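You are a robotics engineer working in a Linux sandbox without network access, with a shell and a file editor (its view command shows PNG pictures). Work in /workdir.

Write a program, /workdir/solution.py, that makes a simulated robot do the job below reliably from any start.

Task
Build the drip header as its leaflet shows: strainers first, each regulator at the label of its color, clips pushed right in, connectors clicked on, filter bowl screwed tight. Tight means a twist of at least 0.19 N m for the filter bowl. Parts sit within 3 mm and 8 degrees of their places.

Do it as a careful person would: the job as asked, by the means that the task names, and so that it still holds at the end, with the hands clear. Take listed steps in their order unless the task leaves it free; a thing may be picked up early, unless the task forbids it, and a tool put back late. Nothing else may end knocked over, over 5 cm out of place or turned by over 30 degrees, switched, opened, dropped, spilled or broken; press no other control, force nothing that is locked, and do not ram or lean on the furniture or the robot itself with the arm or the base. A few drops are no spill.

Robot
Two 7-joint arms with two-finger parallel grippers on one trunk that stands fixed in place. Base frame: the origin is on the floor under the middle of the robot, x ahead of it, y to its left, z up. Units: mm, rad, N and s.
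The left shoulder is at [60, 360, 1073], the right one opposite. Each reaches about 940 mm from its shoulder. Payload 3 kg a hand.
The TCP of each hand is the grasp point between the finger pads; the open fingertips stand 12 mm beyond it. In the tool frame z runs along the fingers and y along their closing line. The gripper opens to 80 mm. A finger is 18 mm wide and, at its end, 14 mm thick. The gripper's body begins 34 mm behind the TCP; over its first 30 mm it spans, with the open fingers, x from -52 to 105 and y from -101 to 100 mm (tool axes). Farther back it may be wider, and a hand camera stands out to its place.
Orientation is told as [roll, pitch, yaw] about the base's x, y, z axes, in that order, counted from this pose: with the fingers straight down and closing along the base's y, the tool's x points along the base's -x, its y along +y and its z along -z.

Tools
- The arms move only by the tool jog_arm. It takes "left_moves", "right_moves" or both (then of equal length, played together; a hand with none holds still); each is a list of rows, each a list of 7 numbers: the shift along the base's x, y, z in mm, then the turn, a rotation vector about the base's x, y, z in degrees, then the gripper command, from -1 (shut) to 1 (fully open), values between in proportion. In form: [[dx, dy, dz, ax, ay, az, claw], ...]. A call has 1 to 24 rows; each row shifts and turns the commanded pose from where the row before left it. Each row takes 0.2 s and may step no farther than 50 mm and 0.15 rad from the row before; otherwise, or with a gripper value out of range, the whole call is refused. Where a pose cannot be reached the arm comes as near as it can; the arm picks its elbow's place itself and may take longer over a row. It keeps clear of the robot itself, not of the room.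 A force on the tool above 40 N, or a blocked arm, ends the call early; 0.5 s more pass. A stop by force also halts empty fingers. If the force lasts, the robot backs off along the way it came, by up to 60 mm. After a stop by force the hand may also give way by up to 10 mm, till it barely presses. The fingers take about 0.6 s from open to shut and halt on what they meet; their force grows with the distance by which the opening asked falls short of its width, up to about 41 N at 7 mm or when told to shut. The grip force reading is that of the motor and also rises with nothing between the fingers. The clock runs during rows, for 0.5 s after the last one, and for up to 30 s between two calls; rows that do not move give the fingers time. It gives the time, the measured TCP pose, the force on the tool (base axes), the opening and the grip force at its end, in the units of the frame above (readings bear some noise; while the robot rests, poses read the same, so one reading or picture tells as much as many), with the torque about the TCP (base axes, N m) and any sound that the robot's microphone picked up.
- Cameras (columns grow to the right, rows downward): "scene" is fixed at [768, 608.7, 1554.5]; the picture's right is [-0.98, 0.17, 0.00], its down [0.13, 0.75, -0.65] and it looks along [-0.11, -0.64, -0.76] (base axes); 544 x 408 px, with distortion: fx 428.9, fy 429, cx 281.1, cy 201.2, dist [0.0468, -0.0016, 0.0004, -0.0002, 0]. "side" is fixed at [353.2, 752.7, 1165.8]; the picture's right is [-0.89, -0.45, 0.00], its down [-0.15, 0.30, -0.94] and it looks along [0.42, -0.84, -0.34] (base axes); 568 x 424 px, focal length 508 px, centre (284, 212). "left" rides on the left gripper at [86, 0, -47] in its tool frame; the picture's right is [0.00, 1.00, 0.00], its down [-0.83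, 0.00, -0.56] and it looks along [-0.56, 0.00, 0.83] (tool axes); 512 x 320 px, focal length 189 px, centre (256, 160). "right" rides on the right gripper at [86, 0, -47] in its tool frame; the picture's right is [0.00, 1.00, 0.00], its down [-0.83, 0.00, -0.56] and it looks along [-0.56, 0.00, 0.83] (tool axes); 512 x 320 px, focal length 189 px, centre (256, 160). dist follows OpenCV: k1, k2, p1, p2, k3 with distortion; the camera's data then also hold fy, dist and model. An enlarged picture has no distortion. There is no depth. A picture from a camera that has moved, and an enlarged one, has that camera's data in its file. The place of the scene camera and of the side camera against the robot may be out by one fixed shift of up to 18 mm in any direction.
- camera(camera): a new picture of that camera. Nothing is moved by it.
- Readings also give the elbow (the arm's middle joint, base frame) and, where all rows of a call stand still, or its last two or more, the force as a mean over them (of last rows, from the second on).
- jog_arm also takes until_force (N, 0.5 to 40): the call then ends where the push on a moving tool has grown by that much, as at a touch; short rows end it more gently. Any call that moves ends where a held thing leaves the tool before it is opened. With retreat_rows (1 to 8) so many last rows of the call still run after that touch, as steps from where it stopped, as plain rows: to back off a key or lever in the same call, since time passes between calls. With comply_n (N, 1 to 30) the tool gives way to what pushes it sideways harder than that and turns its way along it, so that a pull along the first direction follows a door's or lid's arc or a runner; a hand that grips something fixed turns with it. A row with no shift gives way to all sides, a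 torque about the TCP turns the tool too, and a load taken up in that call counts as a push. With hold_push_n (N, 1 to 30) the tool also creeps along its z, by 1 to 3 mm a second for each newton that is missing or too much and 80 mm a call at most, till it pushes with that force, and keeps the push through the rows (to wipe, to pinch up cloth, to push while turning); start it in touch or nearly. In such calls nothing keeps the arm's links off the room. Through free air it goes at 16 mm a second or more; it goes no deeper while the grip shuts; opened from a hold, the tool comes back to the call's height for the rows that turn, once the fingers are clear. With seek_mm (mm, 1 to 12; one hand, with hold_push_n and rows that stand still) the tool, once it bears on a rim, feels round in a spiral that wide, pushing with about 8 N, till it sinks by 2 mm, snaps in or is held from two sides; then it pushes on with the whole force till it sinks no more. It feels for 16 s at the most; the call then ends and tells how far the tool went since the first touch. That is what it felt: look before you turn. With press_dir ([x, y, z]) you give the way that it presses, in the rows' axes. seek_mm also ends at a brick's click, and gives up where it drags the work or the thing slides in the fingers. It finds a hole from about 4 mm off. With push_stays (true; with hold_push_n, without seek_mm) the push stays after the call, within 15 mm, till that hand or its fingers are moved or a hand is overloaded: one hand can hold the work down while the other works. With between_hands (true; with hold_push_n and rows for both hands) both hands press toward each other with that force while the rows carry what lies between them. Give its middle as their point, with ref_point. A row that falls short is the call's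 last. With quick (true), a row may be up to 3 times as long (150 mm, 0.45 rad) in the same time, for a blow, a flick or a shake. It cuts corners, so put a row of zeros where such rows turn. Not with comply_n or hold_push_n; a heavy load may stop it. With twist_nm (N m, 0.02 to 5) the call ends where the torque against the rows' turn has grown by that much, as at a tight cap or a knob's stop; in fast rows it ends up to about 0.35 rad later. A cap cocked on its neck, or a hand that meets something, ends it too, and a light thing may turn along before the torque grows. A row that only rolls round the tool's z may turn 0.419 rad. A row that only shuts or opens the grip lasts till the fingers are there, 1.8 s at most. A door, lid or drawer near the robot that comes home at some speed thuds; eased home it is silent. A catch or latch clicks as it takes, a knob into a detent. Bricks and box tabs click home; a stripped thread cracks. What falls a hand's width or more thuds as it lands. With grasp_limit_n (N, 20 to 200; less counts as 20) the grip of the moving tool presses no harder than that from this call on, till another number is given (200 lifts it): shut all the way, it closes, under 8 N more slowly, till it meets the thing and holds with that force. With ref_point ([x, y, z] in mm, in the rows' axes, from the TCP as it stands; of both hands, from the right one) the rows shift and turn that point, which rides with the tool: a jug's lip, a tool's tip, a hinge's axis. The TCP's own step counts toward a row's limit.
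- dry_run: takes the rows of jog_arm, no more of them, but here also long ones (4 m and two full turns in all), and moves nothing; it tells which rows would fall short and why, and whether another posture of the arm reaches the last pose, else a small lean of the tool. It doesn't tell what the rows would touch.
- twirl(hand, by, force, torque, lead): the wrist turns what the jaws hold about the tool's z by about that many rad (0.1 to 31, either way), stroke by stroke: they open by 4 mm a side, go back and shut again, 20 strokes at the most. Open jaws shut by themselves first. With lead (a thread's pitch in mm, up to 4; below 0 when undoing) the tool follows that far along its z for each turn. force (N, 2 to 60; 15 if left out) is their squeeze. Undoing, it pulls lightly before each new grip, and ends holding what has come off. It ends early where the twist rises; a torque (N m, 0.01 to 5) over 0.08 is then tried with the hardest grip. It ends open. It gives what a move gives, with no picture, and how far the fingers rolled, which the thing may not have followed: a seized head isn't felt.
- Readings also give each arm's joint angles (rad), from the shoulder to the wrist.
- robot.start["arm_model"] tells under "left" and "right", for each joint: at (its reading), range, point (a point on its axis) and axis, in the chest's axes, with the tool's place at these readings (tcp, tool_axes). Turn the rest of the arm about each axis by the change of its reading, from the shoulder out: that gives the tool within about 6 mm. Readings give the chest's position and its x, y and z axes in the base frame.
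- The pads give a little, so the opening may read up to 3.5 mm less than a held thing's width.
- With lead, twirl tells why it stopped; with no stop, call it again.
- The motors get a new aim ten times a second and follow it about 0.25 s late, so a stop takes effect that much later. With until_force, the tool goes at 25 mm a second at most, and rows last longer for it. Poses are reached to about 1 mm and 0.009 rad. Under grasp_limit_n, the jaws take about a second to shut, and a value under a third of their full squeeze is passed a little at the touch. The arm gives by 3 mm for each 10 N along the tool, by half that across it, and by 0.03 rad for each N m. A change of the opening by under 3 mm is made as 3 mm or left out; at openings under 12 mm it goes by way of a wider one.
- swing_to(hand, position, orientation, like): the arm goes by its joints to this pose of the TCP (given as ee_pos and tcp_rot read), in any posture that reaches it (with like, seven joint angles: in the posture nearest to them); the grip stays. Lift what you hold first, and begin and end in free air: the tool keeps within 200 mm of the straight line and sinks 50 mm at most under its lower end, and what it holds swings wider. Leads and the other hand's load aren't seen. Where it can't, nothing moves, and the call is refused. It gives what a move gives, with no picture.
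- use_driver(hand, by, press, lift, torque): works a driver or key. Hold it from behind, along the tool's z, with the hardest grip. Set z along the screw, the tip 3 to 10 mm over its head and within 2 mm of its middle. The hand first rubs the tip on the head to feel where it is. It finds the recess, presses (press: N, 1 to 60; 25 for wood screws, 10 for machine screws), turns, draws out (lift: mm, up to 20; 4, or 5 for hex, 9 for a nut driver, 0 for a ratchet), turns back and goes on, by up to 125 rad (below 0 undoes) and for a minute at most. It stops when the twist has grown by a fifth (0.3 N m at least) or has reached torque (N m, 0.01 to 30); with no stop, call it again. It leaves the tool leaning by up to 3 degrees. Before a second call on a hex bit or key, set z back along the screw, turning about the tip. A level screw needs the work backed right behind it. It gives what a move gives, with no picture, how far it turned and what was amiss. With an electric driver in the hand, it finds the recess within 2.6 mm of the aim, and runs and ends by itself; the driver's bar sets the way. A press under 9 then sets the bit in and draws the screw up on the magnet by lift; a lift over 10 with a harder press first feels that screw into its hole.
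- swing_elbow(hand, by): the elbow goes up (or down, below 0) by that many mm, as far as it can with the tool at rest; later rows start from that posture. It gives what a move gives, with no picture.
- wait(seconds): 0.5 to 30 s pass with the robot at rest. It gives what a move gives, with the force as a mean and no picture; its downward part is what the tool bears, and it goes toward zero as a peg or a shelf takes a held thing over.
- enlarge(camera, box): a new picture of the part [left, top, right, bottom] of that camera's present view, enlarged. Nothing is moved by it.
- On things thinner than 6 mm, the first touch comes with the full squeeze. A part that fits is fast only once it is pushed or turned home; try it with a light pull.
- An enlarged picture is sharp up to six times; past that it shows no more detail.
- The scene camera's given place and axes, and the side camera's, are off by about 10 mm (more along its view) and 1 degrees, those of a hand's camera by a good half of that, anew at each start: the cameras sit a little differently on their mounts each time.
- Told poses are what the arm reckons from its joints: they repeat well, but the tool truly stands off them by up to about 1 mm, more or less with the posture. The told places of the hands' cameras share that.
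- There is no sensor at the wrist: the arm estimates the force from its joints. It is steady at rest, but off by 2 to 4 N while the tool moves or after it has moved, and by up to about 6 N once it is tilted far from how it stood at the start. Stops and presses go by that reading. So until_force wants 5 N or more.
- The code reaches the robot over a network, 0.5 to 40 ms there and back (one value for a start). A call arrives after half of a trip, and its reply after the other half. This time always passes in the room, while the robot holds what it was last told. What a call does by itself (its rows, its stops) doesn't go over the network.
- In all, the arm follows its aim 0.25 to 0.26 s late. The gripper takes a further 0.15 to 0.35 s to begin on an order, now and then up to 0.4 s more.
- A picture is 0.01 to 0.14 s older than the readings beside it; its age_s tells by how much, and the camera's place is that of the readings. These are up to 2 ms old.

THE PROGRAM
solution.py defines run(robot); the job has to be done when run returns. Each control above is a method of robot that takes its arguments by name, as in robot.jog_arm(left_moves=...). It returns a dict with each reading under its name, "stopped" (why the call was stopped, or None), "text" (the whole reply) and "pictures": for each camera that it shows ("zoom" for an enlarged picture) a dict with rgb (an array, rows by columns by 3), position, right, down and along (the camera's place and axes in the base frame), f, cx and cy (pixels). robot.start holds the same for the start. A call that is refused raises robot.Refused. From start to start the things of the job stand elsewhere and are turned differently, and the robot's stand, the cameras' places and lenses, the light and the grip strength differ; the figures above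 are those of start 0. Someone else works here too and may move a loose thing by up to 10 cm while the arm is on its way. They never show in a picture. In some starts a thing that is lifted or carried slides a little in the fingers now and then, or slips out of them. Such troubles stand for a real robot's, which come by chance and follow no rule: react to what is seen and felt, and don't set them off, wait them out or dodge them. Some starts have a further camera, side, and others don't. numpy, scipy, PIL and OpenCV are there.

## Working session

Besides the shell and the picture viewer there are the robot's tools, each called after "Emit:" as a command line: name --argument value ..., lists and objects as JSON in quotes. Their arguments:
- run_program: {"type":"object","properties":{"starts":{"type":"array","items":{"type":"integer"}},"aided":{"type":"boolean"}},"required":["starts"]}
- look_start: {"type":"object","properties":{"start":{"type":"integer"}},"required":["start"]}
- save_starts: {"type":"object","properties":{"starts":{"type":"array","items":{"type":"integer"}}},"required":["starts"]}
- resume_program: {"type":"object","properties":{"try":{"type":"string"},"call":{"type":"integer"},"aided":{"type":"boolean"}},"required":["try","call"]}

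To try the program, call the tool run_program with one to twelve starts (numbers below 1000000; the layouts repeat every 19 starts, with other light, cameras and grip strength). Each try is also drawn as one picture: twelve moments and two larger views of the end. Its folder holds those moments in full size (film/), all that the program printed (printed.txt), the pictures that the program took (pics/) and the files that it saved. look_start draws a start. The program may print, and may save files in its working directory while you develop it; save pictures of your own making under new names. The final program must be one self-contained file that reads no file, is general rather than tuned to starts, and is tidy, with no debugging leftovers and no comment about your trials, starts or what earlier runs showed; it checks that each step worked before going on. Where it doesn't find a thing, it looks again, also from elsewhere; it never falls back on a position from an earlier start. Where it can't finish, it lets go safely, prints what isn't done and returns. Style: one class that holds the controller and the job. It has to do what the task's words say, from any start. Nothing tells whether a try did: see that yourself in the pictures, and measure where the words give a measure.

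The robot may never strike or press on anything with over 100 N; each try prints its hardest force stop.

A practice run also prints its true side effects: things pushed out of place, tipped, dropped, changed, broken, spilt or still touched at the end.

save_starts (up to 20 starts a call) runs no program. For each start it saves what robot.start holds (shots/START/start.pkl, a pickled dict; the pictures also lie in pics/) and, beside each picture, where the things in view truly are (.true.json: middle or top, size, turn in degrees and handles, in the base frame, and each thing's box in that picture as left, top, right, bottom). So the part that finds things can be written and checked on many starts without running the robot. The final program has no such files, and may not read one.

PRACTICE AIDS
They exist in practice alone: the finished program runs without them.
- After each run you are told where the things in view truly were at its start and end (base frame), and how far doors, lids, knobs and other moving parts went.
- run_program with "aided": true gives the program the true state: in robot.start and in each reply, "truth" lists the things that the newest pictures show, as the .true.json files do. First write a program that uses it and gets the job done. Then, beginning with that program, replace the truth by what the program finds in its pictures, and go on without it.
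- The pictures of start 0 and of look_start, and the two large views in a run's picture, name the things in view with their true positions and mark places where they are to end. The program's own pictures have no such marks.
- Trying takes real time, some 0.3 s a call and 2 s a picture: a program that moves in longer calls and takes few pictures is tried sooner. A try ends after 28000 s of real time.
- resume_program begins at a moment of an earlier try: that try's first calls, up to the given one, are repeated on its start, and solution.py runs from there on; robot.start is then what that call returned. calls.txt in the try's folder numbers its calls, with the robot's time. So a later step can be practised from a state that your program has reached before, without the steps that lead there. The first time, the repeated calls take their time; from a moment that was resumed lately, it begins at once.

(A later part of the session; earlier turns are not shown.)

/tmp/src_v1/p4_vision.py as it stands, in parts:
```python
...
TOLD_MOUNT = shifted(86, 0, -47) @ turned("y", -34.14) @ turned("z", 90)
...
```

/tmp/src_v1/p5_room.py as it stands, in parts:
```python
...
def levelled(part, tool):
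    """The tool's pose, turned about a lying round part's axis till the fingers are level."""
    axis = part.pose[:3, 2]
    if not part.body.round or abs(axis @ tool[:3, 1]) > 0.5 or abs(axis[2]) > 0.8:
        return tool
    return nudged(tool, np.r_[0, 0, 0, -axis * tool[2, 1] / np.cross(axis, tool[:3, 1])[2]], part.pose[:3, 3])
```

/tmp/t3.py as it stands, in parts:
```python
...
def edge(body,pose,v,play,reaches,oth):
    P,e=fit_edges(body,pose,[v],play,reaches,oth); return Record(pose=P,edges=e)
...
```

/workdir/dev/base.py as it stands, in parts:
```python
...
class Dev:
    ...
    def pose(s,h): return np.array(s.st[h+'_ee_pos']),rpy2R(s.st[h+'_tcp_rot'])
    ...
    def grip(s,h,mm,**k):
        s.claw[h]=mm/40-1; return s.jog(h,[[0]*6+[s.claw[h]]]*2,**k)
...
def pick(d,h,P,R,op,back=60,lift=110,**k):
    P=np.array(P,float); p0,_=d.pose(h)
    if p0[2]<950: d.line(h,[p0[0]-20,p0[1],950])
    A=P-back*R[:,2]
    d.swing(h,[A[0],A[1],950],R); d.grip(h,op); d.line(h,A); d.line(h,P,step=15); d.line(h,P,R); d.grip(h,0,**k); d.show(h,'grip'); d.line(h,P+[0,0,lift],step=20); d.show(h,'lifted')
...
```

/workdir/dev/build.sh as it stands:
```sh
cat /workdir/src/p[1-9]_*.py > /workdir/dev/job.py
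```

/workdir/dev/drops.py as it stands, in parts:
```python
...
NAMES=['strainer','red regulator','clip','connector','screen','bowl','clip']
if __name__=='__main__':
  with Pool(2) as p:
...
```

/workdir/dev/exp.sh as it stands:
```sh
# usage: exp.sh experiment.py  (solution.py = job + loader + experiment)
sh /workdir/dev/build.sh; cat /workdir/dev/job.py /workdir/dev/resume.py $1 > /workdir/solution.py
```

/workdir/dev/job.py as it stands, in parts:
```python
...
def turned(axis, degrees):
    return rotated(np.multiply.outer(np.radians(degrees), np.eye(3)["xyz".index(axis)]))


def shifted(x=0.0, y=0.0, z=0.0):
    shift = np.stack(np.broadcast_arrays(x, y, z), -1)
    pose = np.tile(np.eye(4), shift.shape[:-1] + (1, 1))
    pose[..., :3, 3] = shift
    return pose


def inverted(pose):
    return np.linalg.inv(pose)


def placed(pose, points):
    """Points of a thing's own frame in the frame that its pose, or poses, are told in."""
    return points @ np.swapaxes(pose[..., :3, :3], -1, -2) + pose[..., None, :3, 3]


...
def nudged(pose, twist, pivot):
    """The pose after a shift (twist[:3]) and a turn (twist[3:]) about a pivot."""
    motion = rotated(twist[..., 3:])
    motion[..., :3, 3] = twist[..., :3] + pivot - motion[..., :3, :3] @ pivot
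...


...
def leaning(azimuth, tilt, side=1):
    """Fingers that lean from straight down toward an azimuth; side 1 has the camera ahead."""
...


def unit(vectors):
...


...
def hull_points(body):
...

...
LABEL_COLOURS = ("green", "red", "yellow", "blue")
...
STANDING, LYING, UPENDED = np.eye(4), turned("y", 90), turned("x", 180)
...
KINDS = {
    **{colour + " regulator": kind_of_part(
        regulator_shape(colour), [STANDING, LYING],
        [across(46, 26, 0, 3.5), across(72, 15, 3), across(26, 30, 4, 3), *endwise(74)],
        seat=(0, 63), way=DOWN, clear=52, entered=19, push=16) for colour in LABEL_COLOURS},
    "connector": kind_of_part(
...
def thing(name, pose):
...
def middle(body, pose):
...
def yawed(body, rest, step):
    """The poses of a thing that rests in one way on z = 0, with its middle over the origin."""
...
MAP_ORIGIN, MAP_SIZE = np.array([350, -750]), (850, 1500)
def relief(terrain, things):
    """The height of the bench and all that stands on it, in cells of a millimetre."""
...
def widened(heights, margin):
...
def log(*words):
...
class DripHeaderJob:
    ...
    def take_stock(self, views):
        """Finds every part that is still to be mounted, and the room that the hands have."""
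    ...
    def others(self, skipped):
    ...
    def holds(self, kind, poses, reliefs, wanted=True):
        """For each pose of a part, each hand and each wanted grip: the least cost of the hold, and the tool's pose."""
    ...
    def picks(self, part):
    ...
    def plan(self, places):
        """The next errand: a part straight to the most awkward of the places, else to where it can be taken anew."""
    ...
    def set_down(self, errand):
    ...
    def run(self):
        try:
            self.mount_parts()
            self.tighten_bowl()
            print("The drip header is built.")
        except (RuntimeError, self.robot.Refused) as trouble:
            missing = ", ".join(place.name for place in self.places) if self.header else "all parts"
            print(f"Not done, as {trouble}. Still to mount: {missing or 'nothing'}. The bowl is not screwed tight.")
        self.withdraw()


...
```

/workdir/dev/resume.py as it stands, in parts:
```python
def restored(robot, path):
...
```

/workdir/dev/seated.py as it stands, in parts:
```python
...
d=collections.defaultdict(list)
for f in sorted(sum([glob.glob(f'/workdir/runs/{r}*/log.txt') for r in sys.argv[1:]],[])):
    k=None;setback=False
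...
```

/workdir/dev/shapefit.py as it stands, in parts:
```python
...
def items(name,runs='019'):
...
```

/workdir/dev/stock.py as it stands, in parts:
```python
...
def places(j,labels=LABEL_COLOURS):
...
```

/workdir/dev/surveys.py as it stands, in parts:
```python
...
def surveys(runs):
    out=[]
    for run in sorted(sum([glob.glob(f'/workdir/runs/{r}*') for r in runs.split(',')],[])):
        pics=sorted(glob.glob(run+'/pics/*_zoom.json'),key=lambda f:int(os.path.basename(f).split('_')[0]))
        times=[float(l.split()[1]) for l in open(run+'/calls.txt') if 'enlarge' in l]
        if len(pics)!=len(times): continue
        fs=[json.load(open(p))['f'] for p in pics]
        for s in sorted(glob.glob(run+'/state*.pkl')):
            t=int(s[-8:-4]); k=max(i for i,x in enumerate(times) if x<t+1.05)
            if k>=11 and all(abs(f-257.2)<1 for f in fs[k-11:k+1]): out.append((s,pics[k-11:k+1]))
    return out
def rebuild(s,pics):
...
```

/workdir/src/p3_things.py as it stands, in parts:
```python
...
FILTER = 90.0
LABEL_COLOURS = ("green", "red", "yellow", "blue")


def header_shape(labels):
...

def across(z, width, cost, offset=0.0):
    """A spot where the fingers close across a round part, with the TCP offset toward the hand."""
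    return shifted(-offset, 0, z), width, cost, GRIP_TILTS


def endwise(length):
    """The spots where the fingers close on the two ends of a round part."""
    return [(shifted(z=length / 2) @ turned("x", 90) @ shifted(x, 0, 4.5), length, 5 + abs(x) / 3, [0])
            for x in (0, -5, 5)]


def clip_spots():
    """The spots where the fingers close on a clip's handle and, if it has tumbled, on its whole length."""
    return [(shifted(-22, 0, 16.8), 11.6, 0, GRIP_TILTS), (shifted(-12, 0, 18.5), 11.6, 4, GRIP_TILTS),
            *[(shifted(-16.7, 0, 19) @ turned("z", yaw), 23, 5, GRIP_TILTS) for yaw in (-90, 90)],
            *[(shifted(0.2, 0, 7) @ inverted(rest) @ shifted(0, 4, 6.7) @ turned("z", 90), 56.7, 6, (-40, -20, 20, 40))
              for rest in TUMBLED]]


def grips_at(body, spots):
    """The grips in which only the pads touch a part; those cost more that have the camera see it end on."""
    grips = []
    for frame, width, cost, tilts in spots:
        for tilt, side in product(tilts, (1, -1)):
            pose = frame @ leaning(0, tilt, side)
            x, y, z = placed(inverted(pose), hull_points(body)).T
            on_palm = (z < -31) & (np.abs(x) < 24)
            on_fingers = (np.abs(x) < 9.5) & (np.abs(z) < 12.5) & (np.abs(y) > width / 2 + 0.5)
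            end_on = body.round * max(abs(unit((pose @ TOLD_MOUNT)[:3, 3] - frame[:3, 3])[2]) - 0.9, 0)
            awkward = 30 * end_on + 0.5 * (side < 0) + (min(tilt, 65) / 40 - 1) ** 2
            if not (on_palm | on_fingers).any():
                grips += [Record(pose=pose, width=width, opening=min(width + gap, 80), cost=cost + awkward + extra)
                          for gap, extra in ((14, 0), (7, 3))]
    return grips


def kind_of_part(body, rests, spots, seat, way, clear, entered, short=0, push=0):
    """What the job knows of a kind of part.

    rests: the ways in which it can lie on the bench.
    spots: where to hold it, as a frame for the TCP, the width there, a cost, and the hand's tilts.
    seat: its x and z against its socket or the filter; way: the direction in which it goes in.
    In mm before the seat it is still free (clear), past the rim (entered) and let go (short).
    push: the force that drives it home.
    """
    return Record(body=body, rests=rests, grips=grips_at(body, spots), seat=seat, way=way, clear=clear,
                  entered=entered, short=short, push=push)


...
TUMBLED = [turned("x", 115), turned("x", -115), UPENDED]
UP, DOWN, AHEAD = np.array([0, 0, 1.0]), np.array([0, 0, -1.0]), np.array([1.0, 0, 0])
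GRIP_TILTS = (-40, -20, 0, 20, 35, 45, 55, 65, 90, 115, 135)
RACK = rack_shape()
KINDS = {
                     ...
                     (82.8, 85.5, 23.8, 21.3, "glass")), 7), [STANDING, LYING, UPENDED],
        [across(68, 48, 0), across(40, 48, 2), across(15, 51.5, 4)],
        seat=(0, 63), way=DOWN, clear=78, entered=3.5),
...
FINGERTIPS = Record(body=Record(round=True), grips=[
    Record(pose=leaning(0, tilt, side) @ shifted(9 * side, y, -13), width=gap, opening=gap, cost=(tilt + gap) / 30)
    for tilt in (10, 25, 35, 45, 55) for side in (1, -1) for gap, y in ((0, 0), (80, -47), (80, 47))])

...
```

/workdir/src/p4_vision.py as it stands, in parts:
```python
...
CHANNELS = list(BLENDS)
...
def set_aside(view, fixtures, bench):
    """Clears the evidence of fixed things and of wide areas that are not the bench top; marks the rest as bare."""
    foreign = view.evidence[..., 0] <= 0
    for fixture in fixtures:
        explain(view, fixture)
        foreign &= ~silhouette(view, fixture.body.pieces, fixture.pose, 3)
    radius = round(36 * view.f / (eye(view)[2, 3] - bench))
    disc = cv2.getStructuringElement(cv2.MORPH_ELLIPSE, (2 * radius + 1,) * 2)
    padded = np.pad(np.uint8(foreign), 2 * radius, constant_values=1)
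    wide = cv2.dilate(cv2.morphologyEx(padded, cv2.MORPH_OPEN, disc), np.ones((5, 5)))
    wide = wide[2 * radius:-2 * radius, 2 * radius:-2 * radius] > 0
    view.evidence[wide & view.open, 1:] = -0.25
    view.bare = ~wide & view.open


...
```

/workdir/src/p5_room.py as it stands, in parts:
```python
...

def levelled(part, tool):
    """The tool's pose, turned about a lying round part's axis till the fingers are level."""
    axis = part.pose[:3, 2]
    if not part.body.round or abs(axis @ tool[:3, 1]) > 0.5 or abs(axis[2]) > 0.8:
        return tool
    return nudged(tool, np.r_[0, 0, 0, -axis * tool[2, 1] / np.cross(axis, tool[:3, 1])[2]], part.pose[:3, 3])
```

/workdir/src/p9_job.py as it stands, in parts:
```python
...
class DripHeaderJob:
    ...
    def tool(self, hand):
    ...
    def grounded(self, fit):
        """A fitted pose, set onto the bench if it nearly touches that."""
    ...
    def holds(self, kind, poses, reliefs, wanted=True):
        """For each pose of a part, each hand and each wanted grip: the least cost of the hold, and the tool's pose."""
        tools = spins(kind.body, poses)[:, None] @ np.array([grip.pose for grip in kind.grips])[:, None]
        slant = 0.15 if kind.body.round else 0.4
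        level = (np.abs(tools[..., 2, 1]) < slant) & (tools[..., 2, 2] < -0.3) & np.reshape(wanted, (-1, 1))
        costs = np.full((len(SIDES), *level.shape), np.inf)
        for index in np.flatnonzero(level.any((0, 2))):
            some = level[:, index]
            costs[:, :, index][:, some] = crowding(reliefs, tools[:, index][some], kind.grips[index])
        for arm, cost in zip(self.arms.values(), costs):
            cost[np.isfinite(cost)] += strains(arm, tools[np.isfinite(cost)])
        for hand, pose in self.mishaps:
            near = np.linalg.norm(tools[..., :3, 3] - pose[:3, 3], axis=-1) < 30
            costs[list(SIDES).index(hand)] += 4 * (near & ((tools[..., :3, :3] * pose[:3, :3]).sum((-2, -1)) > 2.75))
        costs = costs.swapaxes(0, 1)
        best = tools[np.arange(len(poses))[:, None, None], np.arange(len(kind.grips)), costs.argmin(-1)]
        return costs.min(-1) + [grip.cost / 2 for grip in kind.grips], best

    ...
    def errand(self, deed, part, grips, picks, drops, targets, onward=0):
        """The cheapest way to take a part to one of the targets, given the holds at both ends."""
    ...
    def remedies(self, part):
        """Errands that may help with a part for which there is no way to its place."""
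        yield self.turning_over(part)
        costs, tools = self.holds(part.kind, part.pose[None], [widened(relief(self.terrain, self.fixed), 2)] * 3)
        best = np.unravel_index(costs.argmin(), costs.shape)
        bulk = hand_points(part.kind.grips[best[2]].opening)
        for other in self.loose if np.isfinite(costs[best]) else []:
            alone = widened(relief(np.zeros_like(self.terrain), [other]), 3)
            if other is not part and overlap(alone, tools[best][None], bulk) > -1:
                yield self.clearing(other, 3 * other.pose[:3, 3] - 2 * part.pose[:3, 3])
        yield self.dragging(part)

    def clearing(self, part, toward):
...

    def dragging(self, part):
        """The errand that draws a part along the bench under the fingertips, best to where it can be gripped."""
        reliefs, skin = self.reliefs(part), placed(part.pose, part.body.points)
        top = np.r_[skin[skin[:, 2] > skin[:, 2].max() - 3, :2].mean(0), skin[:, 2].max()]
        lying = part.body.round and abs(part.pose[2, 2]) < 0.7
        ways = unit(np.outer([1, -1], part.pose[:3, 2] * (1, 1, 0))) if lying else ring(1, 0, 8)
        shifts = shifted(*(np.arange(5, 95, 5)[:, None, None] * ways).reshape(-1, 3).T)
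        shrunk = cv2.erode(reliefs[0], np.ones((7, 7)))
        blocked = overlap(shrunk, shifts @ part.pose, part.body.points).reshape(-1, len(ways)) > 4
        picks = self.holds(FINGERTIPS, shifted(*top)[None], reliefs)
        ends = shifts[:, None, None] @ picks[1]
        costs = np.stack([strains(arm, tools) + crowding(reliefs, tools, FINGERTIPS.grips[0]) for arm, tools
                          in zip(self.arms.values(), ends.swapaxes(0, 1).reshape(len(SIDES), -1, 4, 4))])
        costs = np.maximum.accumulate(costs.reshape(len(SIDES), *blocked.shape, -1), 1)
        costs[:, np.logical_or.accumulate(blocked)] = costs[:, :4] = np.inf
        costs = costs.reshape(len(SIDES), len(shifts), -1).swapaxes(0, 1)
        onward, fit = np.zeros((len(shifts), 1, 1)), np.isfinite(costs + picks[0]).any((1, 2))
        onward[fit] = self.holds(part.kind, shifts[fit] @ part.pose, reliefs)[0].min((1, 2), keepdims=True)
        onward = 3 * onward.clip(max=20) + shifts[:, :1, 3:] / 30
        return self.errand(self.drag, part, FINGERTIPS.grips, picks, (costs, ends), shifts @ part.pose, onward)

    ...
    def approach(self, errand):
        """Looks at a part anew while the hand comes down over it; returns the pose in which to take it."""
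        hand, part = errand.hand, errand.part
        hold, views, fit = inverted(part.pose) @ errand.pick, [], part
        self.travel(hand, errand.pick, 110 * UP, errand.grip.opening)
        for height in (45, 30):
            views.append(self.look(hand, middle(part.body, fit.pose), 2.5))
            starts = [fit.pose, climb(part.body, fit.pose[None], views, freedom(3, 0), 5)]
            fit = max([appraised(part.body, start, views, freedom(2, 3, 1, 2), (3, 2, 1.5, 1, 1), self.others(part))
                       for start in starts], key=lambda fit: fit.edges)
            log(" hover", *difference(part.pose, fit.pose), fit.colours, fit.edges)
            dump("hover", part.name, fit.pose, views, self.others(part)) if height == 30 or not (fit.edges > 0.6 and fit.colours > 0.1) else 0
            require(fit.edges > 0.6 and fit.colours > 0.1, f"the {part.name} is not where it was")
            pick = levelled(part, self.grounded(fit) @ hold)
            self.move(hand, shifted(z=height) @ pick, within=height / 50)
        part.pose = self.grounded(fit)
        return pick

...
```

```bash
cd /workdir && python3 - <<'E'
import re
p='src/p4_vision.py'; s=open(p).read()
old='''    view.evidence[wide & view.open, 1:] = -0.25
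    view.bare = ~wide & view.open
'''
new='''    view.evidence[wide] = np.minimum(view.evidence[wide], np.isin(CHANNELS, LABEL_COLOURS))
    view.evidence[(cv2.erode(np.uint8(wide), disc) > 0) & view.open] = -0.25
    view.bare = ~wide & view.open
'''
assert old in s; s=s.replace(old,new)
old='''    """Clears the evidence of fixed things and of wide areas that are not the bench top; marks the rest as bare."""
'''
new='''    """Clears the evidence of fixed things and of wide areas that are not the bench top; marks the rest as bare.

    Along the rim of a wide area bright colours are kept, for a part may overhang the bench's edge.
    """
'''
assert old in s; s=s.replace(old,new); open(p,'w').write(s)
E
sh dev/build.sh; cat > /tmp/a.py <<'E'
from surveys import *
S=surveys('038_start47')
np.set_printoptions(precision=2,suppress=True,linewidth=200)
job.log=lambda *w:print(*w)
for k in (0,1,2):
    j,V=rebuild(*S[k]); t=time.time(); j.take_stock(V); print(time.time()-t)
    j.mishaps=[]
    e=j.plan([p for p in j.places if p.step==j.places[0].step]); print(e.deed.__name__,e.hand,e.cost,e.pick[:3,3],e.pick[:3,2],e.grip.width)
E
dev/py /tmp/a.py; (dev/py dev/stock.py 2>&1 | tail -40)
```

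```text
connector 1 [551.  15. 754.] 0.00 0.76/0.46
bowl 1 [771. 274. 766.] 0.00 0.62/0.70
screen 1 [888. 358. 770.] 1.00 0.64/0.84
11.073009252548218
insert left 0.6367473261406169 [547.85  18.82 757.08] [-0.47  0.52 -0.71] 26.9
connector 1 [551.  16. 755.] 0.00 0.72/0.57
bowl 1 [771. 274. 765.] 0.00 0.70/0.77
screen 1 [888. 359. 770.] 1.00 0.68/0.87
8.426624059677124
insert left 0.6378523958808495 [547.45  19.8  757.08] [-0.46  0.54 -0.71] 26.9
connector 1 [551.  16. 754.] 0.00 0.75/0.46
bowl 1 [771. 274. 766.] 0.00 0.68/0.80
screen 1 [888. 359. 770.] 1.00 0.62/0.89
9.58243703842163
insert left 0.637573367673361 [547.71  19.31 757.08] [-0.46  0.54 -0.71] 26.9
0 2 18 [0, 0, 1, 0, 1, 'conn', 1, 1, 'bowl', 0, 1, 0, 1, 0, 1, 0, 0, 1] rack [ 756. -348.] conne[ 720. -541.  753.] 0.00 0.74/0.61 conne[ 706. -256.  753.] 0.00 0.70/0.57 conne[ 633. -339.  753.] 0.00 0.71/0.55
1 2 18 [0, 1, 0, 1, 0, 1, 1, 'conn', 'bowl', 0, 0, 1, 1, 0, 1, 1, 0, 0] rack [ 804. -299.] conne[ 646. -170.  754.] 0.00 0.68/0.54 conne[ 648. -239.  754.] 0.00 0.65/0.55 conne[ 703. -299.  753.] 0.00 0.68/0.53
2 2 18 [1, 0, 1, 0, 'conn', 1, 1, 1, 'bowl', 1, 0, 1, 0, 1, 1, 1, 1, 0] rack [ 755. -200.] conne[ 605. -353.  753.] 0.00 0.68/0.60 conne[ 603. -170.  753.] 0.00 0.66/0.59 conne[ 660. -237.  753.] 0.00 0.66/0.57 conne[646. -92. 753.] 0.00 0.65/0.53 strai[662. 254. 770.] 1.00 0.59/0.60 strai[574. 259. 770.] 1.00 0.54/0.60 strai[645. 553. 770.] 1.00 0.56/0.56 strai[670. 430. 769.] 1.00 0.48/0.56
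3 2 18 [1, 1, 1, 1, 'conn', 1, 2, 1, 'bowl', 1, 1, 1, 1, 1, 1, 0, 1, 1] rack [ 754. -399.] conne[ 647. -343.  754.] 0.00 0.71/0.63 conne[ 680. -252.  753.] 0.00 0.70/0.62 conne[ 581. -369.  753.] 0.00 0.66/0.55
4 2 18 [0, 0, 0, 0, 0, 0, 1, 'conn', 'bowl', 0, 0, 1, 0, 0, 0, 1, 1, 1] rack [ 755. -400.] conne[ 589. -217.  754.] 0.00 0.67/0.58 conne[ 625. -291.  753.] 0.00 0.66/0.57 conne[ 602. -435.  752.] 0.00 0.66/0.56 conne[ 649. -400.  754.] 0.00 0.62/0.54 bowl[812. 197. 765.] 0.00 0.60/0.63 strai[692. 186. 769.] 1.00 0.57/0.61
5 2 18 [1, 0, 0, 0, 'conn', 1, 1, 1, 'bowl', 2, 0, 1, 1, 1, 2, 1, 1, 1] rack [ 755. -298.] strai[618. 148. 770.] 1.00 0.63/0.61 strai[630. 189. 770.] 1.00 0.63/0.58
6 2 18 [1, 1, 0, 1, 1, 'conn', 1, 1, 'bowl', 1, 1, 1, 1, 1, 1, 1, 0, 0] rack [ 755. -350.] red r[ 735. -262.  767.] 0.38 0.80/0.63 conne[ 585. -248.  753.] 0.00 0.70/0.56 conne[ 668. -527.  753.] 0.00 0.65/0.54 conne[ 681. -285.  753.] 0.00 0.66/0.52 conne[ 640. -383.  754.] 0.00 0.58/0.53
7 2 18 [1, 0, 2, 2, 1, 1, 'conn', 1, 'bowl', 1, 1, 0, 0, 1, 1, 1, 1, 1] rack [ 755. -349.] yello[ 865. -250.  754.] 0.00 0.76/0.62 conne[ 640. -291.  753.] 0.00 0.67/0.60 conne[ 650. -362.  754.] 0.00 0.65/0.60 conne[ 671. -156.  754.] 0.00 0.71/0.56
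8 2 18 [1, 1, 1, 1, 1, 1, 'conn', 1, 'bowl', 0, 1, 1, 1, 0, 1, 0, 0, 1] rack [ 804. -251.] conne[ 725. -321.  753.] 0.00 0.75/0.61
9 2 18 [1, 2, 1, 2, 'conn', 1, 1, 1, 'bowl', 3, 2, 2, 2, 2, 2, 2, 2, 2] rack [ 755. -301.] blue [ 723. -332.  779.] 1.00 0.73/0.63 conne[ 657. -354.  752.] 0.00 0.65/0.63 conne[ 631. -245.  750.] 0.00 0.68/0.60 conne[681. -98. 751.] 0.00 0.72/0.58 clip[663.  72. 746.] 1.00 0.71/0.63 strai[686. 289. 768.] 1.00 0.61/0.56 strai[604. 182. 769.] 1.00 0.58/0.56
10 2 18 [1, 2, 1, 1, 'conn', 1, 1, 1, 'bowl', 1, 1, 1, 1, 1, 1, 0, 1, 0] rack [ 754. -300.] conne[ 619. -169.  753.] 0.00 0.64/0.60 strai[621. 182. 769.] 1.00 0.64/0.61 strai[671.  54. 769.] 1.00 0.55/0.63
11 2 18 [1, 1, 1, 1, 0, 1, 'conn', 0, 'bowl', 0, 1, 1, 1, 1, 1, 1, 1, 0] rack [ 804. -299.] conne[ 604. -136.  753.] 0.00 0.71/0.62 strai[640.   7. 769.] 1.00 0.59/0.62
12 2 18 [1, 2, 2, 1, 'conn', 1, 0, 0, 'bowl', 1, 1, 1, 1, 1, 1, 0, 1, 1] rack [ 804. -149.] green[ 872. -180.  777.] 1.00 0.72/0.62 red r[ 773. -117.  780.] 1.00 0.64/0.62 yello[772. -71. 754.] 0.00 0.83/0.59 conne[ 658. -243.  753.] 0.00 0.73/0.60 conne[ 673. -133.  753.] 0.00 0.70/0.58 conne[722. -55. 752.] 0.00 0.68/0.59 conne[647.  66. 753.] 0.00 0.69/0.53 clip[719.  43. 749.] 1.00 0.77/0.59 strai[634. 412. 768.] 1.00 0.53/0.58
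13 2 18 [3, 2, 2, 2, 1, 1, 'conn', 1, 'bowl', 1, 1, 1, 1, 1, 1, 1, 0, 1] rack [ 754. -351.] strai[632. 155. 769.] 1.00 0.61/0.59 strai[578. 133. 769.] 1.00 0.60/0.58
14 2 18 [2, 1, 2, 1, 0, 1, 'conn', 1, 'bowl', 0, 1, 1, 1, 1, 1, 1, 1, 2] rack [ 854. -299.] conne[ 779. -190.  753.] 0.00 0.68/0.63 conne[ 716. -325.  753.] 0.00 0.71/0.61 conne[ 785. -332.  753.] 0.00 0.77/0.56 conne[ 706. -223.  753.] 0.00 0.71/0.57 bowl[866. 299. 765.] 0.00 0.52/0.57 clip[758. 193. 749.] 1.00 0.83/0.61 strai[749. 128. 769.] 1.00 0.64/0.59 strai[767. 314. 769.] 1.00 0.61/0.51 strai[690. 402. 769.] 1.00 0.51/0.51 strai[713. 248. 769.] 1.00 0.61/0.41
15 2 18 [2, 1, 2, 1, 1, 1, 0, 'conn', 'bowl', 1, 2, 2, 1, 1, 1, 1, 1, 1] rack [ 805. -199.] conne[734. -43. 752.] 0.00 0.76/0.60 conne[ 755. -335.  752.] 0.00 0.66/0.60
16 2 18 [1, 2, 0, 1, 1, 1, 'conn', 1, 'bowl', 1, 1, 0, 1, 1, 1, 1, 1, 1] rack [ 755. -299.] bowl[846. 275. 764.] 0.00 0.45/0.52 strai[641. 160. 769.] 1.00 0.63/0.62
17 2 18 [1, 1, 1, 1, 'conn', 1, 0, 0, 'bowl', 0, 1, 1, 1, 1, 1, 0, 1, 1] rack [ 755. -200.] bowl[811. 367. 766.] 0.00 0.59/0.62 strai[670. 186. 769.] 1.00 0.63/0.61 strai[675. 425. 769.] 1.00 0.54/0.60
18 2 18 [3, 2, 2, 2, 2, 2, 'conn', 1, 'bowl', 1, 1, 0, 1, 2, 1, 1, 1, 1] rack [ 754. -398.] conne[ 661. -470.  753.] 0.00 0.67/0.63 conne[ 665. -304.  754.] 0.00 0.63/0.62 strai[644. 286. 768.] 1.00 0.52/0.59 strai[684. 172. 770.] 1.00 0.51/0.50 strai[617. 127. 769.] 1.00 0.63/0.44 strai[667. 114. 769.] 1.00 0.54/0.39
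```

```bash
cd /workdir && python3 - <<'E'
p='src/p9_job.py'; s=open(p).read()
old='''        yield self.dragging(part)
'''
new='''        skin = placed(part.pose, part.body.points)
        top = skin[skin[:, 2] > skin[:, 2].max() - 3]
        for spot in (top.mean(0), 0.25 * top.mean(0) + 0.75 * top[top[:, 0].argmin()]):
            yield self.dragging(part, np.r_[spot[:2], top[:, 2].max()])
'''
assert old in s; s=s.replace(old,new)
old='''    def dragging(self, part):
        """The errand that draws a part along the bench under the fingertips, best to where it can be gripped."""
        reliefs, skin = self.reliefs(part), placed(part.pose, part.body.points)
        top = np.r_[skin[skin[:, 2] > skin[:, 2].max() - 3, :2].mean(0), skin[:, 2].max()]
        lying = part.body.round and abs(part.pose[2, 2]) < 0.7
'''
new='''    def dragging(self, part, spot):
        """The errand that draws a part along the bench by a spot on its top, best to where it can be gripped."""
        reliefs, lying = self.reliefs(part), part.body.round and abs(part.pose[2, 2]) < 0.7
'''
assert old in s; s=s.replace(old,new)
s=s.replace("shifted(*top)[None]","shifted(*spot)[None]")
open(p,'w').write(s)
E
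sh dev/build.sh; cat > /tmp/a.py <<'E'
from surveys import *
from multiprocessing import Pool
S=surveys('038_start58')
np.set_printoptions(precision=1,suppress=True,linewidth=200)
j,V=rebuild(*S[1])
j.mishaps=[]
def one(a):
    x,yaw=a
    if yaw is None: pose=shifted(x,280,j.bench)
    else: pose=shifted(x,280,j.bench)@turned('z',yaw)@yawed(KINDS['bowl'].body,LYING,360)[0]
    j.loose=[thing('bowl',pose)]
    try:
        e=j.plan([p for p in j.places if p.step==j.places[0].step]); return e.deed.__name__[:4]+f'{e.cost:3.0f}'
    except RuntimeError: return '   -   '
with Pool(2) as p:
    for x in (900,915,930,945,960,975,990):
        print(x,p.map(one,[(x,y) for y in (None,0,30,60,90,120,150,180)]),flush=True)
E
time dev/py /tmp/a.py
```

```text
900 ['inse  0', 'set_  7', 'set_  7', 'drag 60', 'drag 60', 'inse  1', 'inse  2', 'inse  1']
915 ['inse  0', 'set_  7', 'set_  7', 'drag 60', 'drag 61', 'inse  3', 'inse  2', 'inse  1']
930 ['inse  0', 'set_  7', 'set_ 11', 'drag 60', 'drag 61', 'drag  1', 'inse  2', 'inse  1']
945 ['inse  1', 'set_  7', 'set_ 13', 'drag 60', 'drag 61', 'drag  4', 'inse  2', 'inse  1']
960 ['inse  9', 'set_  8', 'drag 15', 'drag 61', 'drag 63', 'drag 62', 'inse  5', 'inse  2']
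975 ['drag  0', 'drag  8', 'drag 21', 'drag 65', 'drag 68', 'drag 67', 'drag 10', 'drag  8']
990 ['drag  8', 'drag  6', 'drag 35', 'drag 65', '   -   ', 'drag 64', 'drag  5', 'drag  1']
real	0m46.317s
user	1m14.255s
sys	0m6.312s
```

```bash
cd /workdir && cat > dev/moved.py <<'E'
# how often a part that is moved by 60-100 mm just before its pick has no good plan
from surveys import *
from multiprocessing import Pool
import sys
np.set_printoptions(precision=1,suppress=True,linewidth=200)
def load(s):
    j,_=rebuild(s,[]); j.mishaps=[]; return j
runs={}
for r in sorted(sum([glob.glob(f'/workdir/runs/{k}_*') for k in ('019','022','028','029','034','038')],[])):
    if 'is built' in open(r+'/printed.txt').read(): runs[int(r.split('start')[1])%19]=r
def cases(kinds,n):
    out=[]; rng=np.random.default_rng(1)
    for lay,r in sorted(runs.items()):
        for l in open(r+'/log.txt'):
            if l.startswith('ERRAND') and any(k in l[:45] for k in kinds):
                t=float(l.split()[1]); at=np.array(re.findall(r'\[([^\]]*)\]',l)[-3].split(),float)
                s=[f for f in glob.glob(r+'/state*.pkl') if abs(int(f[-8:-4])-t)<1.1]
                if s: out+=[(lay,s[0],at,int(rng.integers(1e9))) for _ in range(n)]
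    return out
def one(a):
    lay,s,at,seed=a; j=load(s); rng=np.random.default_rng(seed)
    part=min(j.loose,key=lambda p:np.linalg.norm(middle(p.body,p.pose)-at)); p0=part.pose
    H=widened(relief(j.terrain,j.others(part)),8); m=middle(part.body,p0)
    for _ in range(30):
        d=rng.uniform(60,100); an=rng.uniform(0,6.283)
        P=nudged(p0,np.r_[d*np.cos(an),d*np.sin(an),0,0,0,rng.uniform(-.4,.4)],m); P=shifted(z=j.bench-placed(P,part.body.corners)[:,2].min())@P
        c=np.int32(placed(P,part.body.corners)[:,:2]-MAP_ORIGIN)
        if H[c[:,0],c[:,1]].max()<j.bench+1 and j.bare[c[:,0],c[:,1]].min()>0: break
    else: return None
    part.pose=P; j.loose=[p for p in j.loose if p is part or p.name!=part.name or True]
    same=[p for p in j.loose if p is not part and p.name==part.name]
    j.loose=[p for p in j.loose if not any(p is q for q in same)]
    places=[p for p in j.places if p.name==part.name]
    steps=[]
    for _ in range(4):
        try: e=j.plan(places)
        except RuntimeError: steps.append('none'); break
        steps.append(f'{e.deed.__name__}{e.cost:.0f}')
        if e.deed.__name__=='insert': return (lay,part.name,True,steps)
        e.part.pose=e.target
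        if e.part is part and not any(abs(r[2,2]-e.target[2,2])<.05 for r in part.kind.rests): return (lay,part.name,True,steps)
    return (lay,part.name,False,steps,middle(part.body,P).round(),P[:3,2] if part.body.round else P[:3,0])
if __name__=='__main__':
    C=cases(sys.argv[1].split(','),int(sys.argv[2])); print(len(C),'cases',len(runs),'layouts',flush=True)
    with Pool(2) as p: R=[r for r in p.map(one,C,4) if r]
    for r in R:
        if not r[2]: print(*r)
    import collections
    print(collections.Counter((r[1].split()[-1],r[2]) for r in R)); print(collections.Counter(tuple(re.sub(r'[-\d]','',s) for s in r[3]) for r in R if r[2]))
E
time dev/py dev/moved.py bowl 12
```

```text
336 cases 19 layouts
1 bowl False ['none'] [939. 188. 766.] [-1.   0.2  0. ]
2 bowl False ['drag60', 'drag61', 'drag60', 'drag61'] [887. 382. 766.] [0.5 0.9 0. ]
4 bowl False ['drag60', 'drag61', 'drag60', 'drag61'] [872. 247. 766.] [-0.1 -1.   0. ]
4 bowl False ['drag60', 'drag60', 'drag60', 'drag60'] [883. 253. 766.] [-0. -1.  0.]
14 bowl False ['drag60', 'drag61', 'drag60', 'drag61'] [915. 337. 767.] [-0.1 -1.   0. ]
14 bowl False ['drag60', 'drag60', 'drag60', 'drag60'] [929. 326. 767.] [ 0.3 -1.   0. ]
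15 bowl False ['drag59', 'drag59', 'drag60', 'drag61'] [918. 447. 766.] [-0.5  0.9  0. ]
16 bowl False ['drag60', 'drag60', 'drag60', 'drag60'] [921. 241. 766.] [-0.2  1.   0. ]
16 bowl False ['drag60', 'drag60', 'drag60', 'drag60'] [904. 304. 766.] [0. 1. 0.]
16 bowl False ['drag60', 'drag60', 'drag60', 'drag60'] [921. 312. 766.] [-0.2  1.   0. ]
17 bowl False ['drag60', 'drag61', 'drag60', 'drag61'] [889. 309. 766.] [-0.7 -0.7  0. ]
18 bowl False ['none'] [842. 103. 766.] [ 0.4 -0.9  0. ]
18 bowl False ['drag62', 'drag60', 'drag60', 'drag60'] [952. 219. 766.] [ 0.3 -1.   0. ]
18 bowl False ['none'] [886.  68. 766.] [ 0.8 -0.6  0. ]
Counter({('bowl', True): 322, ('bowl', False): 14})
Counter({('insert',): 251, ('set_down', 'insert'): 54, ('drag', 'insert'): 10, ('drag', 'set_down', 'insert'): 4, ('drag', 'drag', 'insert'): 2, ('drag', 'drag', 'set_down', 'insert'): 1})
real	3m11.323s
user	5m59.088s
sys	0m14.405s
```

```bash
cd /workdir && python3 - <<'E'
p='src/p3_things.py'; s=open(p).read()
old='''def across(z, width, cost, offset=0.0):
    """A spot where the fingers close across a round part, with the TCP offset toward the hand."""
    return shifted(-offset, 0, z), width, cost, GRIP_TILTS
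'''
new='''def spot(frame, width, cost, tilts=GRIP_TILTS, slant=0.4):
    """Where to hold a part: a frame for the TCP, the hand's tilts in it, and the steepest line of closing."""
    return Record(frame=frame, width=width, cost=cost, tilts=tilts, slant=slant)


def across(z, width, cost, offset=0.0, slant=0.15):
    """A spot where the fingers close across a round part, with the TCP offset toward the hand."""
    return spot(shifted(-offset, 0, z), width, cost, slant=slant)
'''
assert old in s; s=s.replace(old,new)
s=s.replace('''    return [(shifted(z=length / 2) @ turned("x", 90) @ shifted(x, 0, 4.5), length, 5 + abs(x) / 3, [0])
''','''    return [spot(shifted(z=length / 2) @ turned("x", 90) @ shifted(x, 0, 4.5), length, 5 + abs(x) / 3, [0], 0.15)
''')
old=s[s.index("    return [(shifted(-22, 0, 16.8)"):s.index("def grips_at")]
new='''    whole = [shifted(0.2, 0, 7) @ inverted(rest) @ shifted(0, 4, 6.7) @ turned("z", 90) for rest in TUMBLED]
    return [spot(shifted(-22, 0, 16.8), 11.6, 0), spot(shifted(-12, 0, 18.5), 11.6, 4),
            *[spot(shifted(-16.7, 0, 19) @ turned("z", yaw), 23, 5) for yaw in (-90, 90)],
            *[spot(frame, 56.7, 6, (-40, -20, 20, 40)) for frame in whole]]


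'''
s=s.replace(old,new)
old=s[s.index("    for frame, width, cost, tilts in spots:"):s.index("def kind_of_part")]
new='''    for at in spots:
        for tilt, side in product(at.tilts, (1, -1)):
            pose = at.frame @ leaning(0, tilt, side)
            x, y, z = placed(inverted(pose), hull_points(body)).T
            on_palm = (z < -31) & (np.abs(x) < 24)
            on_fingers = (np.abs(x) < 9.5) & (np.abs(z) < 12.5) & (np.abs(y) > at.width / 2 + 0.5)
            end_on = body.round * max(abs(unit((pose @ TOLD_MOUNT)[:3, 3] - at.frame[:3, 3])[2]) - 0.9, 0)
            cost = at.cost + 30 * end_on + 0.5 * (side < 0) + (min(tilt, 65) / 40 - 1) ** 2
            if not (on_palm | on_fingers).any():
                grips += [Record(pose=pose, width=at.width, opening=min(at.width + gap, 80), slant=at.slant,
                                 cost=cost + extra) for gap, extra in ((14, 0), (7, 3))]
    return grips


'''
s=s.replace(old,new)
s=s.replace('''    rests: the ways in which it can lie on the bench.
    spots: where to hold it, as a frame for the TCP, the width there, a cost, and the hand's tilts.
''','''    rests: the ways in which it can lie on the bench; spots: where to hold it.
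''')
s=s.replace('GRIP_TILTS = (-40, -20, 0, 20, 35, 45, 55, 65, 90, 115, 135)\n','')
s=s.replace('LABEL_COLOURS = ("green", "red", "yellow", "blue")\n','LABEL_COLOURS = ("green", "red", "yellow", "blue")\nGRIP_TILTS = (-40, -20, 0, 20, 35, 45, 55, 65, 90, 115, 135)\n')
s=s.replace("[across(68, 48, 0), across(40, 48, 2), across(15, 51.5, 4)]","[across(68, 48, 0), across(40, 48, 2), across(15, 51.5, 4), across(45, 48, 8, 7, slant=0.55)]")
old='''    Record(pose=leaning(0, tilt, side) @ shifted(9 * side, y, -13), width=gap, opening=gap, cost=(tilt + gap) / 30)
'''
new='''    Record(pose=leaning(0, tilt, side) @ shifted(9 * side, y, -13), width=gap, opening=gap, slant=0.15,
           cost=(tilt + gap) / 30)
'''
assert old in s; s=s.replace(old,new)
open(p,'w').write(s)
p='src/p9_job.py'; s=open(p).read()
old='''        slant = 0.15 if kind.body.round else 0.4
        level = (np.abs(tools[..., 2, 1]) < slant) & (tools[..., 2, 2] < -0.3) & np.reshape(wanted, (-1, 1))
'''
new='''        slants = np.multiply([grip.slant for grip in kind.grips], wanted)[:, None]
        level = (np.abs(tools[..., 2, 1]) < slants) & (tools[..., 2, 2] < -0.3)
'''
assert old in s; s=s.replace(old,new)
old="pick = levelled(part, self.grounded(fit) @ hold)"
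new="pick = slanted(part, self.grounded(fit) @ hold, errand.pick[2, 1])"
assert old in s; s=s.replace(old,new)
open(p,'w').write(s)
p='src/p5_room.py'; s=open(p).read()
old=s[s.index("def levelled"):]
new='''def slanted(part, tool, slant):
    """The tool's pose, turned about a lying round part's axis till its line of closing has a slant."""
    axis = part.pose[:3, 2]
    if not part.body.round or abs(axis @ tool[:3, 1]) > 0.5 or abs(axis[2]) > 0.8:
        return tool
    angle = (slant - tool[2, 1]) / np.cross(axis, tool[:3, 1])[2]
    return nudged(tool, np.r_[0, 0, 0, angle * axis], part.pose[:3, 3])
'''
s=s.replace(old,new); open(p,'w').write(s)
E
grep -n "spot" src/p9_job.py src/p4_vision.py; sh dev/build.sh;  time dev/py dev/moved.py bowl 12
```

```text
src/p9_job.py:118:        spot = np.array([256, 0]) if target is None else project(view, target[None])[0][0]
src/p9_job.py:119:        corner = np.clip(spot - FILM / zoom / 2, 0, FILM - FILM / zoom - 0.01)
src/p9_job.py:252:        spots = np.argwhere(room > 0) * 20 + MAP_ORIGIN
src/p9_job.py:253:        ranks = np.linalg.norm(spots - near[:2], axis=1) - 8 * np.minimum(room[room > 0], 70)
src/p9_job.py:255:        for spot in spots[np.argsort(ranks)]:
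src/p9_job.py:256:            if len(chosen) < 12 and all(np.linalg.norm(spot - other) > 55 for other in chosen):
src/p9_job.py:257:                chosen.append(spot)
src/p9_job.py:319:        for spot in (top.mean(0), 0.25 * top.mean(0) + 0.75 * top[top[:, 0].argmin()]):
src/p9_job.py:320:            yield self.dragging(part, np.r_[spot[:2], top[:, 2].max()])
src/p9_job.py:346:    def dragging(self, part, spot):
src/p9_job.py:347:        """The errand that draws a part along the bench by a spot on its top, best to where it can be gripped."""
src/p9_job.py:353:        picks = self.holds(FINGERTIPS, shifted(*spot)[None], reliefs)
src/p4_vision.py:169:    spots = (project(view, placed(pose, edges[:, :3]))[0] - project(view, pose[None, :3, 3])[0]) / view.f
src/p4_vision.py:170:    spots *= np.linalg.norm(viewpoint - pose[:3, 3]) / (0.4 * body.spacing)
src/p4_vision.py:171:    edges = edges[np.unique(spots.round() @ (1, 1000), return_index=True)[1]]
src/p4_vision.py:292:    spots = np.unique(np.r_[np.c_[x, y, z], np.c_[x, y, np.full(len(x), floor.min())]], axis=0)
src/p4_vision.py:295:        points = spots + middle(body, ways[0])
src/p4_vision.py:297:        poses += [shifted(*spots[votes > 0.5].T) @ way for way in ways]
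336 cases 19 layouts
1 bowl False ['none'] [939. 188. 766.] [-1.   0.2  0. ]
18 bowl False ['none'] [842. 103. 766.] [ 0.4 -0.9  0. ]
18 bowl False ['none'] [886.  68. 766.] [ 0.8 -0.6  0. ]
Counter({('bowl', True): 333, ('bowl', False): 3})
Counter({('insert',): 261, ('set_down', 'insert'): 55, ('drag', 'insert'): 12, ('drag', 'set_down', 'insert'): 4, ('drag', 'drag', 'set_down', 'insert'): 1})
real	3m46.918s
user	6m51.219s
sys	0m24.903s
```

```bash
cd /workdir && python3 - <<'E'
import re
p='src/p3_things.py'; s=open(p).read()
s=re.sub(r'(?<![\w])spot\(', 'grip_spot(', s)
s=s.replace("for at in spots","for spot in spots").replace("at.tilts","spot.tilts").replace("at.frame","spot.frame").replace("at.width","spot.width").replace("at.cost","spot.cost").replace("at.slant","spot.slant")
s=s.replace('''    return [grip_spot(shifted(z=length / 2) @ turned("x", 90) @ shifted(x, 0, 4.5), length, 5 + abs(x) / 3, [0], 0.15)
            for x in (0, -5, 5)]''','''    frame = shifted(z=length / 2) @ turned("x", 90)
    return [grip_spot(frame @ shifted(x, 0, 4.5), length, 5 + abs(x) / 3, [0], 0.15) for x in (0, -5, 5)]''')
open(p,'w').write(s)
E
sh dev/build.sh; awk 'length>120' dev/job.py | grep -v "log(\|dump(" | cut -c1-150; time timeout 560 dev/py dev/moved.py regulator,screen 2
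```

```text
                         views=[dict(hand=v.hand, tool=v.tool, mount=v.camera.mount, tint=v.camera.tint, f=v.f, centre=v.centre,
                                     png=cv2.imencode(".jpg", v.rgb, [1, 97, cv2.IMWRITE_JPEG_SAMPLING_FACTOR, cv2.IMWRITE_JPEG_SAMPLING_FACTOR_444])[
                                     hand_poses=[h.pose for h in v.own_hand]) for v in views]), open(f"dump{count[0]:03d}.pkl", "wb"))
                     cameras=j.cameras, arms={h: {k: v for k, v in vars(a).items() if k in ("zero", "limits", "tool", "points", "axes")} for h, a in j
                     places=j.places, bare=np.uint8(j.bare[::5, ::5]), terrain=np.float32(j.terrain[::5, ::5] - j.bench).astype(np.float16),
206 cases 19 layouts
14 yellow regulator False ['drag74', 'drag73', 'drag73', 'drag73'] [ 981. -295.  756.] [-0.1  1.   0. ]
14 yellow regulator False ['none'] [ 971. -248.  756.] [-0.3  1.   0. ]
15 green regulator False ['none'] [ 979. -169.  777.] [0. 0. 1.]
Counter({('regulator', True): 163, ('screen', True): 38, ('regulator', False): 3})
Counter({('insert',): 188, ('set_down', 'insert'): 7, ('drag', 'set_down', 'insert'): 3, ('drag', 'insert'): 2, ('set_down', 'set_down', 'insert'): 1})
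real	2m39.052s
user	4m55.919s
sys	0m14.740s
```

```bash
cd /workdir && time timeout 1500 dev/py dev/moved.py clip,connector,strainer 2
```

```text
538 cases 19 layouts
Counter({('clip', True): 192, ('connector', True): 188, ('strainer', True): 158})
Counter({('insert',): 464, ('set_down', 'insert'): 73, ('drag', 'insert'): 1})
real	8m18.932s
user	15m45.698s
sys	0m31.203s
```

```bash
cd /workdir && cat dev/resume.py dev/callof.py; python3 dev/callof.py 038_start54 | tail -5; grep -n "ERRAND.*bowl" runs/038_start54/log.txt; python3 dev/callof.py 038_start47 | sed -n 16,20p
```

```text
def restored(robot, path):
    s = pickle.load(open(path, "rb"))
    start = dict(pickle.load(open("/workdir/shots/0/start.pkl", "rb")))
    j = DripHeaderJob(Record(start=start))
    j.robot, j.readings = robot, dict(robot.start)
    for h, a in s["arms"].items():
        arm = j.arms[h]
        vars(arm).update(a)
        arm.keys = pose_keys(forward(arm, arm.postures)[0])
        arm.handicaps = np.float32(0.5 * (arm.keys ** 2).sum(1) + 0.06 * arm.postures[:, 4] ** 2)
    j.fixed = [Record(name=n, pose=p, body=header_shape(LABEL_COLOURS)) if n == "header" else Record(name=n, pose=p, body=RACK) if n == "rack" else thing(n, p) for n, p in s["fixed"]]
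    j.loose = [thing(n, p) for n, p in s["loose"]]
    j.header, j.headers, j.cameras, j.places = j.fixed[0], s["headers"], s["cameras"], s["places"]
    j.bench = j.header.pose[2, 3]
    j.bare = np.kron(s["bare"], np.ones((5, 5))).astype(np.float32)
    j.terrain = (np.kron(s["terrain"].astype(np.float32), np.ones((5, 5))) + j.bench).astype(np.float32)
    j.unparked, j.openings, j.surveyed = s["unparked"], s["openings"], True
    return j
import sys,pickle,glob,os
run=sys.argv[1]
calls=[l.split() for l in open(f'/workdir/runs/{run}/calls.txt') if l[0].isdigit()]
for f in sorted(glob.glob(f'/workdir/runs/{run}/state*.pkl')):
    s=pickle.load(open(f,'rb')); c=[int(c[0]) for c in calls if float(c[1])<=s['time']+0.06]
    print(os.path.basename(f),'call',c[-1],s['places'][0].name if s['places'] else '-',len(s['places']),end=' | ')
state0115.pkl call 58 strainer 18 | state0188.pkl call 81 strainer 17 | state0237.pkl call 104 strainer 16 | state0284.pkl call 128 strainer 15 | state0327.pkl call 152 green regulator 14 | state0370.pkl call 171 green regulator 14 | state0420.pkl call 197 green regulator 13 | state0473.pkl call 223 yellow regulator 12 | state0525.pkl call 251 blue regulator 11 | state0571.pkl call 276 clip 10 | state0620.pkl call 302 clip 9 | state0666.pkl call 325 clip 8 | state0712.pkl call 351 clip 7 | state0758.pkl call 373 clip 7 | state0804.pkl call 399 connector 6 | state0853.pkl call 424 connector 5 | state0905.pkl call 449 connector 4 | state0948.pkl call 472 connector 3 | state0988.pkl call 491 connector 3 | state1030.pkl call 517 screen 2 | state1073.pkl call 542 bowl 1 | state1118.pkl call 567 - 0 | 202:ERRAND 1073.5 insert bowl left 0.82 90.0 48 [842.59 299.1  765.62] [ 0.12 -0.7  -0.71] [-0.24 -0.66 -0.71]
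```

```bash
cd /workdir && cat > /tmp/e.py <<'E'


def run(robot):
    j = restored(robot, "/workdir/runs/038_start54/state1073.pkl")
    part = j.loose[0]
    kind = part.kind
    ways = [shifted(x, 320, j.bench) @ turned("z", yaw) @ yawed(kind.body, LYING, 360)[0] for x in (915,) for yaw in (90, -90)]
    targets = np.array(ways)
    e = j.errand(j.set_down, part, kind.grips, j.picks(part), j.holds(kind, targets, j.reliefs(part)), targets)
    log("EXP", e.cost, e.pick, e.drop)
    j.set_down(e)
    j.surveyed = False
    j.run()
E
sh dev/exp.sh /tmp/e.py
```

```text
(no output)
```

Emit:
resume_program --try "038_start54" --call 542

```text
start 54: the program ran to its end; ended at 1417 s after 161 calls; force stops 0; side effects: none; picture: runs/039_start54/film.png
truly, at the start (base frame, mm): mesh strainer middle [641.0, 159.0, 769.0], turned 35.0 degrees; green flow regulator middle [820.0, -331.0, 777.0], turned -20.0 degrees; locking clip middle [592.0, 64.0, 749.0], turned -94.0 degrees; mesh strainer middle [645.0, 264.0, 769.0], turned 2.0 degrees; red flow regulator middle [649.0, -229.0, 754.0], turned -108.0 degrees; locking clip middle [676.0, 68.0, 749.0], turned -159.0 degrees; mesh strainer middle [753.0, 316.0, 769.0], turned 165.0 degrees; yellow flow regulator middle [787.0, -268.0, 781.0], turned -90.0 degrees; locking clip middle [646.0, -37.0, 749.0], turned -94.0 degrees; mesh strainer middle [626.0, 335.0, 769.0], turned 150.0 degrees; blue flow regulator middle [662.0, -411.0, 777.0], turned 114.0 degrees; locking clip middle [660.0, -101.0, 749.0], turned -47.0 degrees; filter screen middle [702.0, 355.0, 770.0], turned 10.0 degrees; hose connector middle [646.0, -172.0, 753.0], turned 169.0 degrees; hose connector middle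 [581.0, -223.0, 753.0], turned -70.0 degrees; hose connector middle [634.0, -288.0, 753.0], turned -74.0 degrees
truly, at the end (base frame, mm): mesh strainer middle [775.0, -85.0, 813.0], turned -151.0 degrees; green flow regulator middle [774.0, 45.0, 840.0], turned -113.0 degrees; locking clip middle [762.0, 45.0, 825.0], turned -90.0 degrees; mesh strainer middle [775.0, -20.0, 813.0], turned 161.0 degrees; red flow regulator middle [774.0, -20.0, 840.0], turned -7.0 degrees; locking clip middle [762.0, -150.0, 825.0], turned -90.0 degrees; mesh strainer middle [775.0, -150.0, 813.0], turned 18.0 degrees; yellow flow regulator middle [775.0, -86.0, 840.0], turned -177.0 degrees; locking clip middle [763.0, -20.0, 825.0], turned -90.0 degrees; mesh strainer middle [775.0, 45.0, 813.0], turned -51.0 degrees; blue flow regulator middle [776.0, -150.0, 840.0], turned -51.0 degrees; locking clip middle [763.0, -86.0, 825.0], turned -89.0 degrees; filter screen middle [775.0, 135.0, 838.0], turned 174.0 degrees; hose connector middle [775.0, -150.0, 881.0], turned -161.0 degrees; hose connector middle [774.0, -20.0, 881.0], turned 61.0 degrees; hose connector middle [774.0, 45.0, 881.0], turned 78.0 degrees
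The drip header is built.
```

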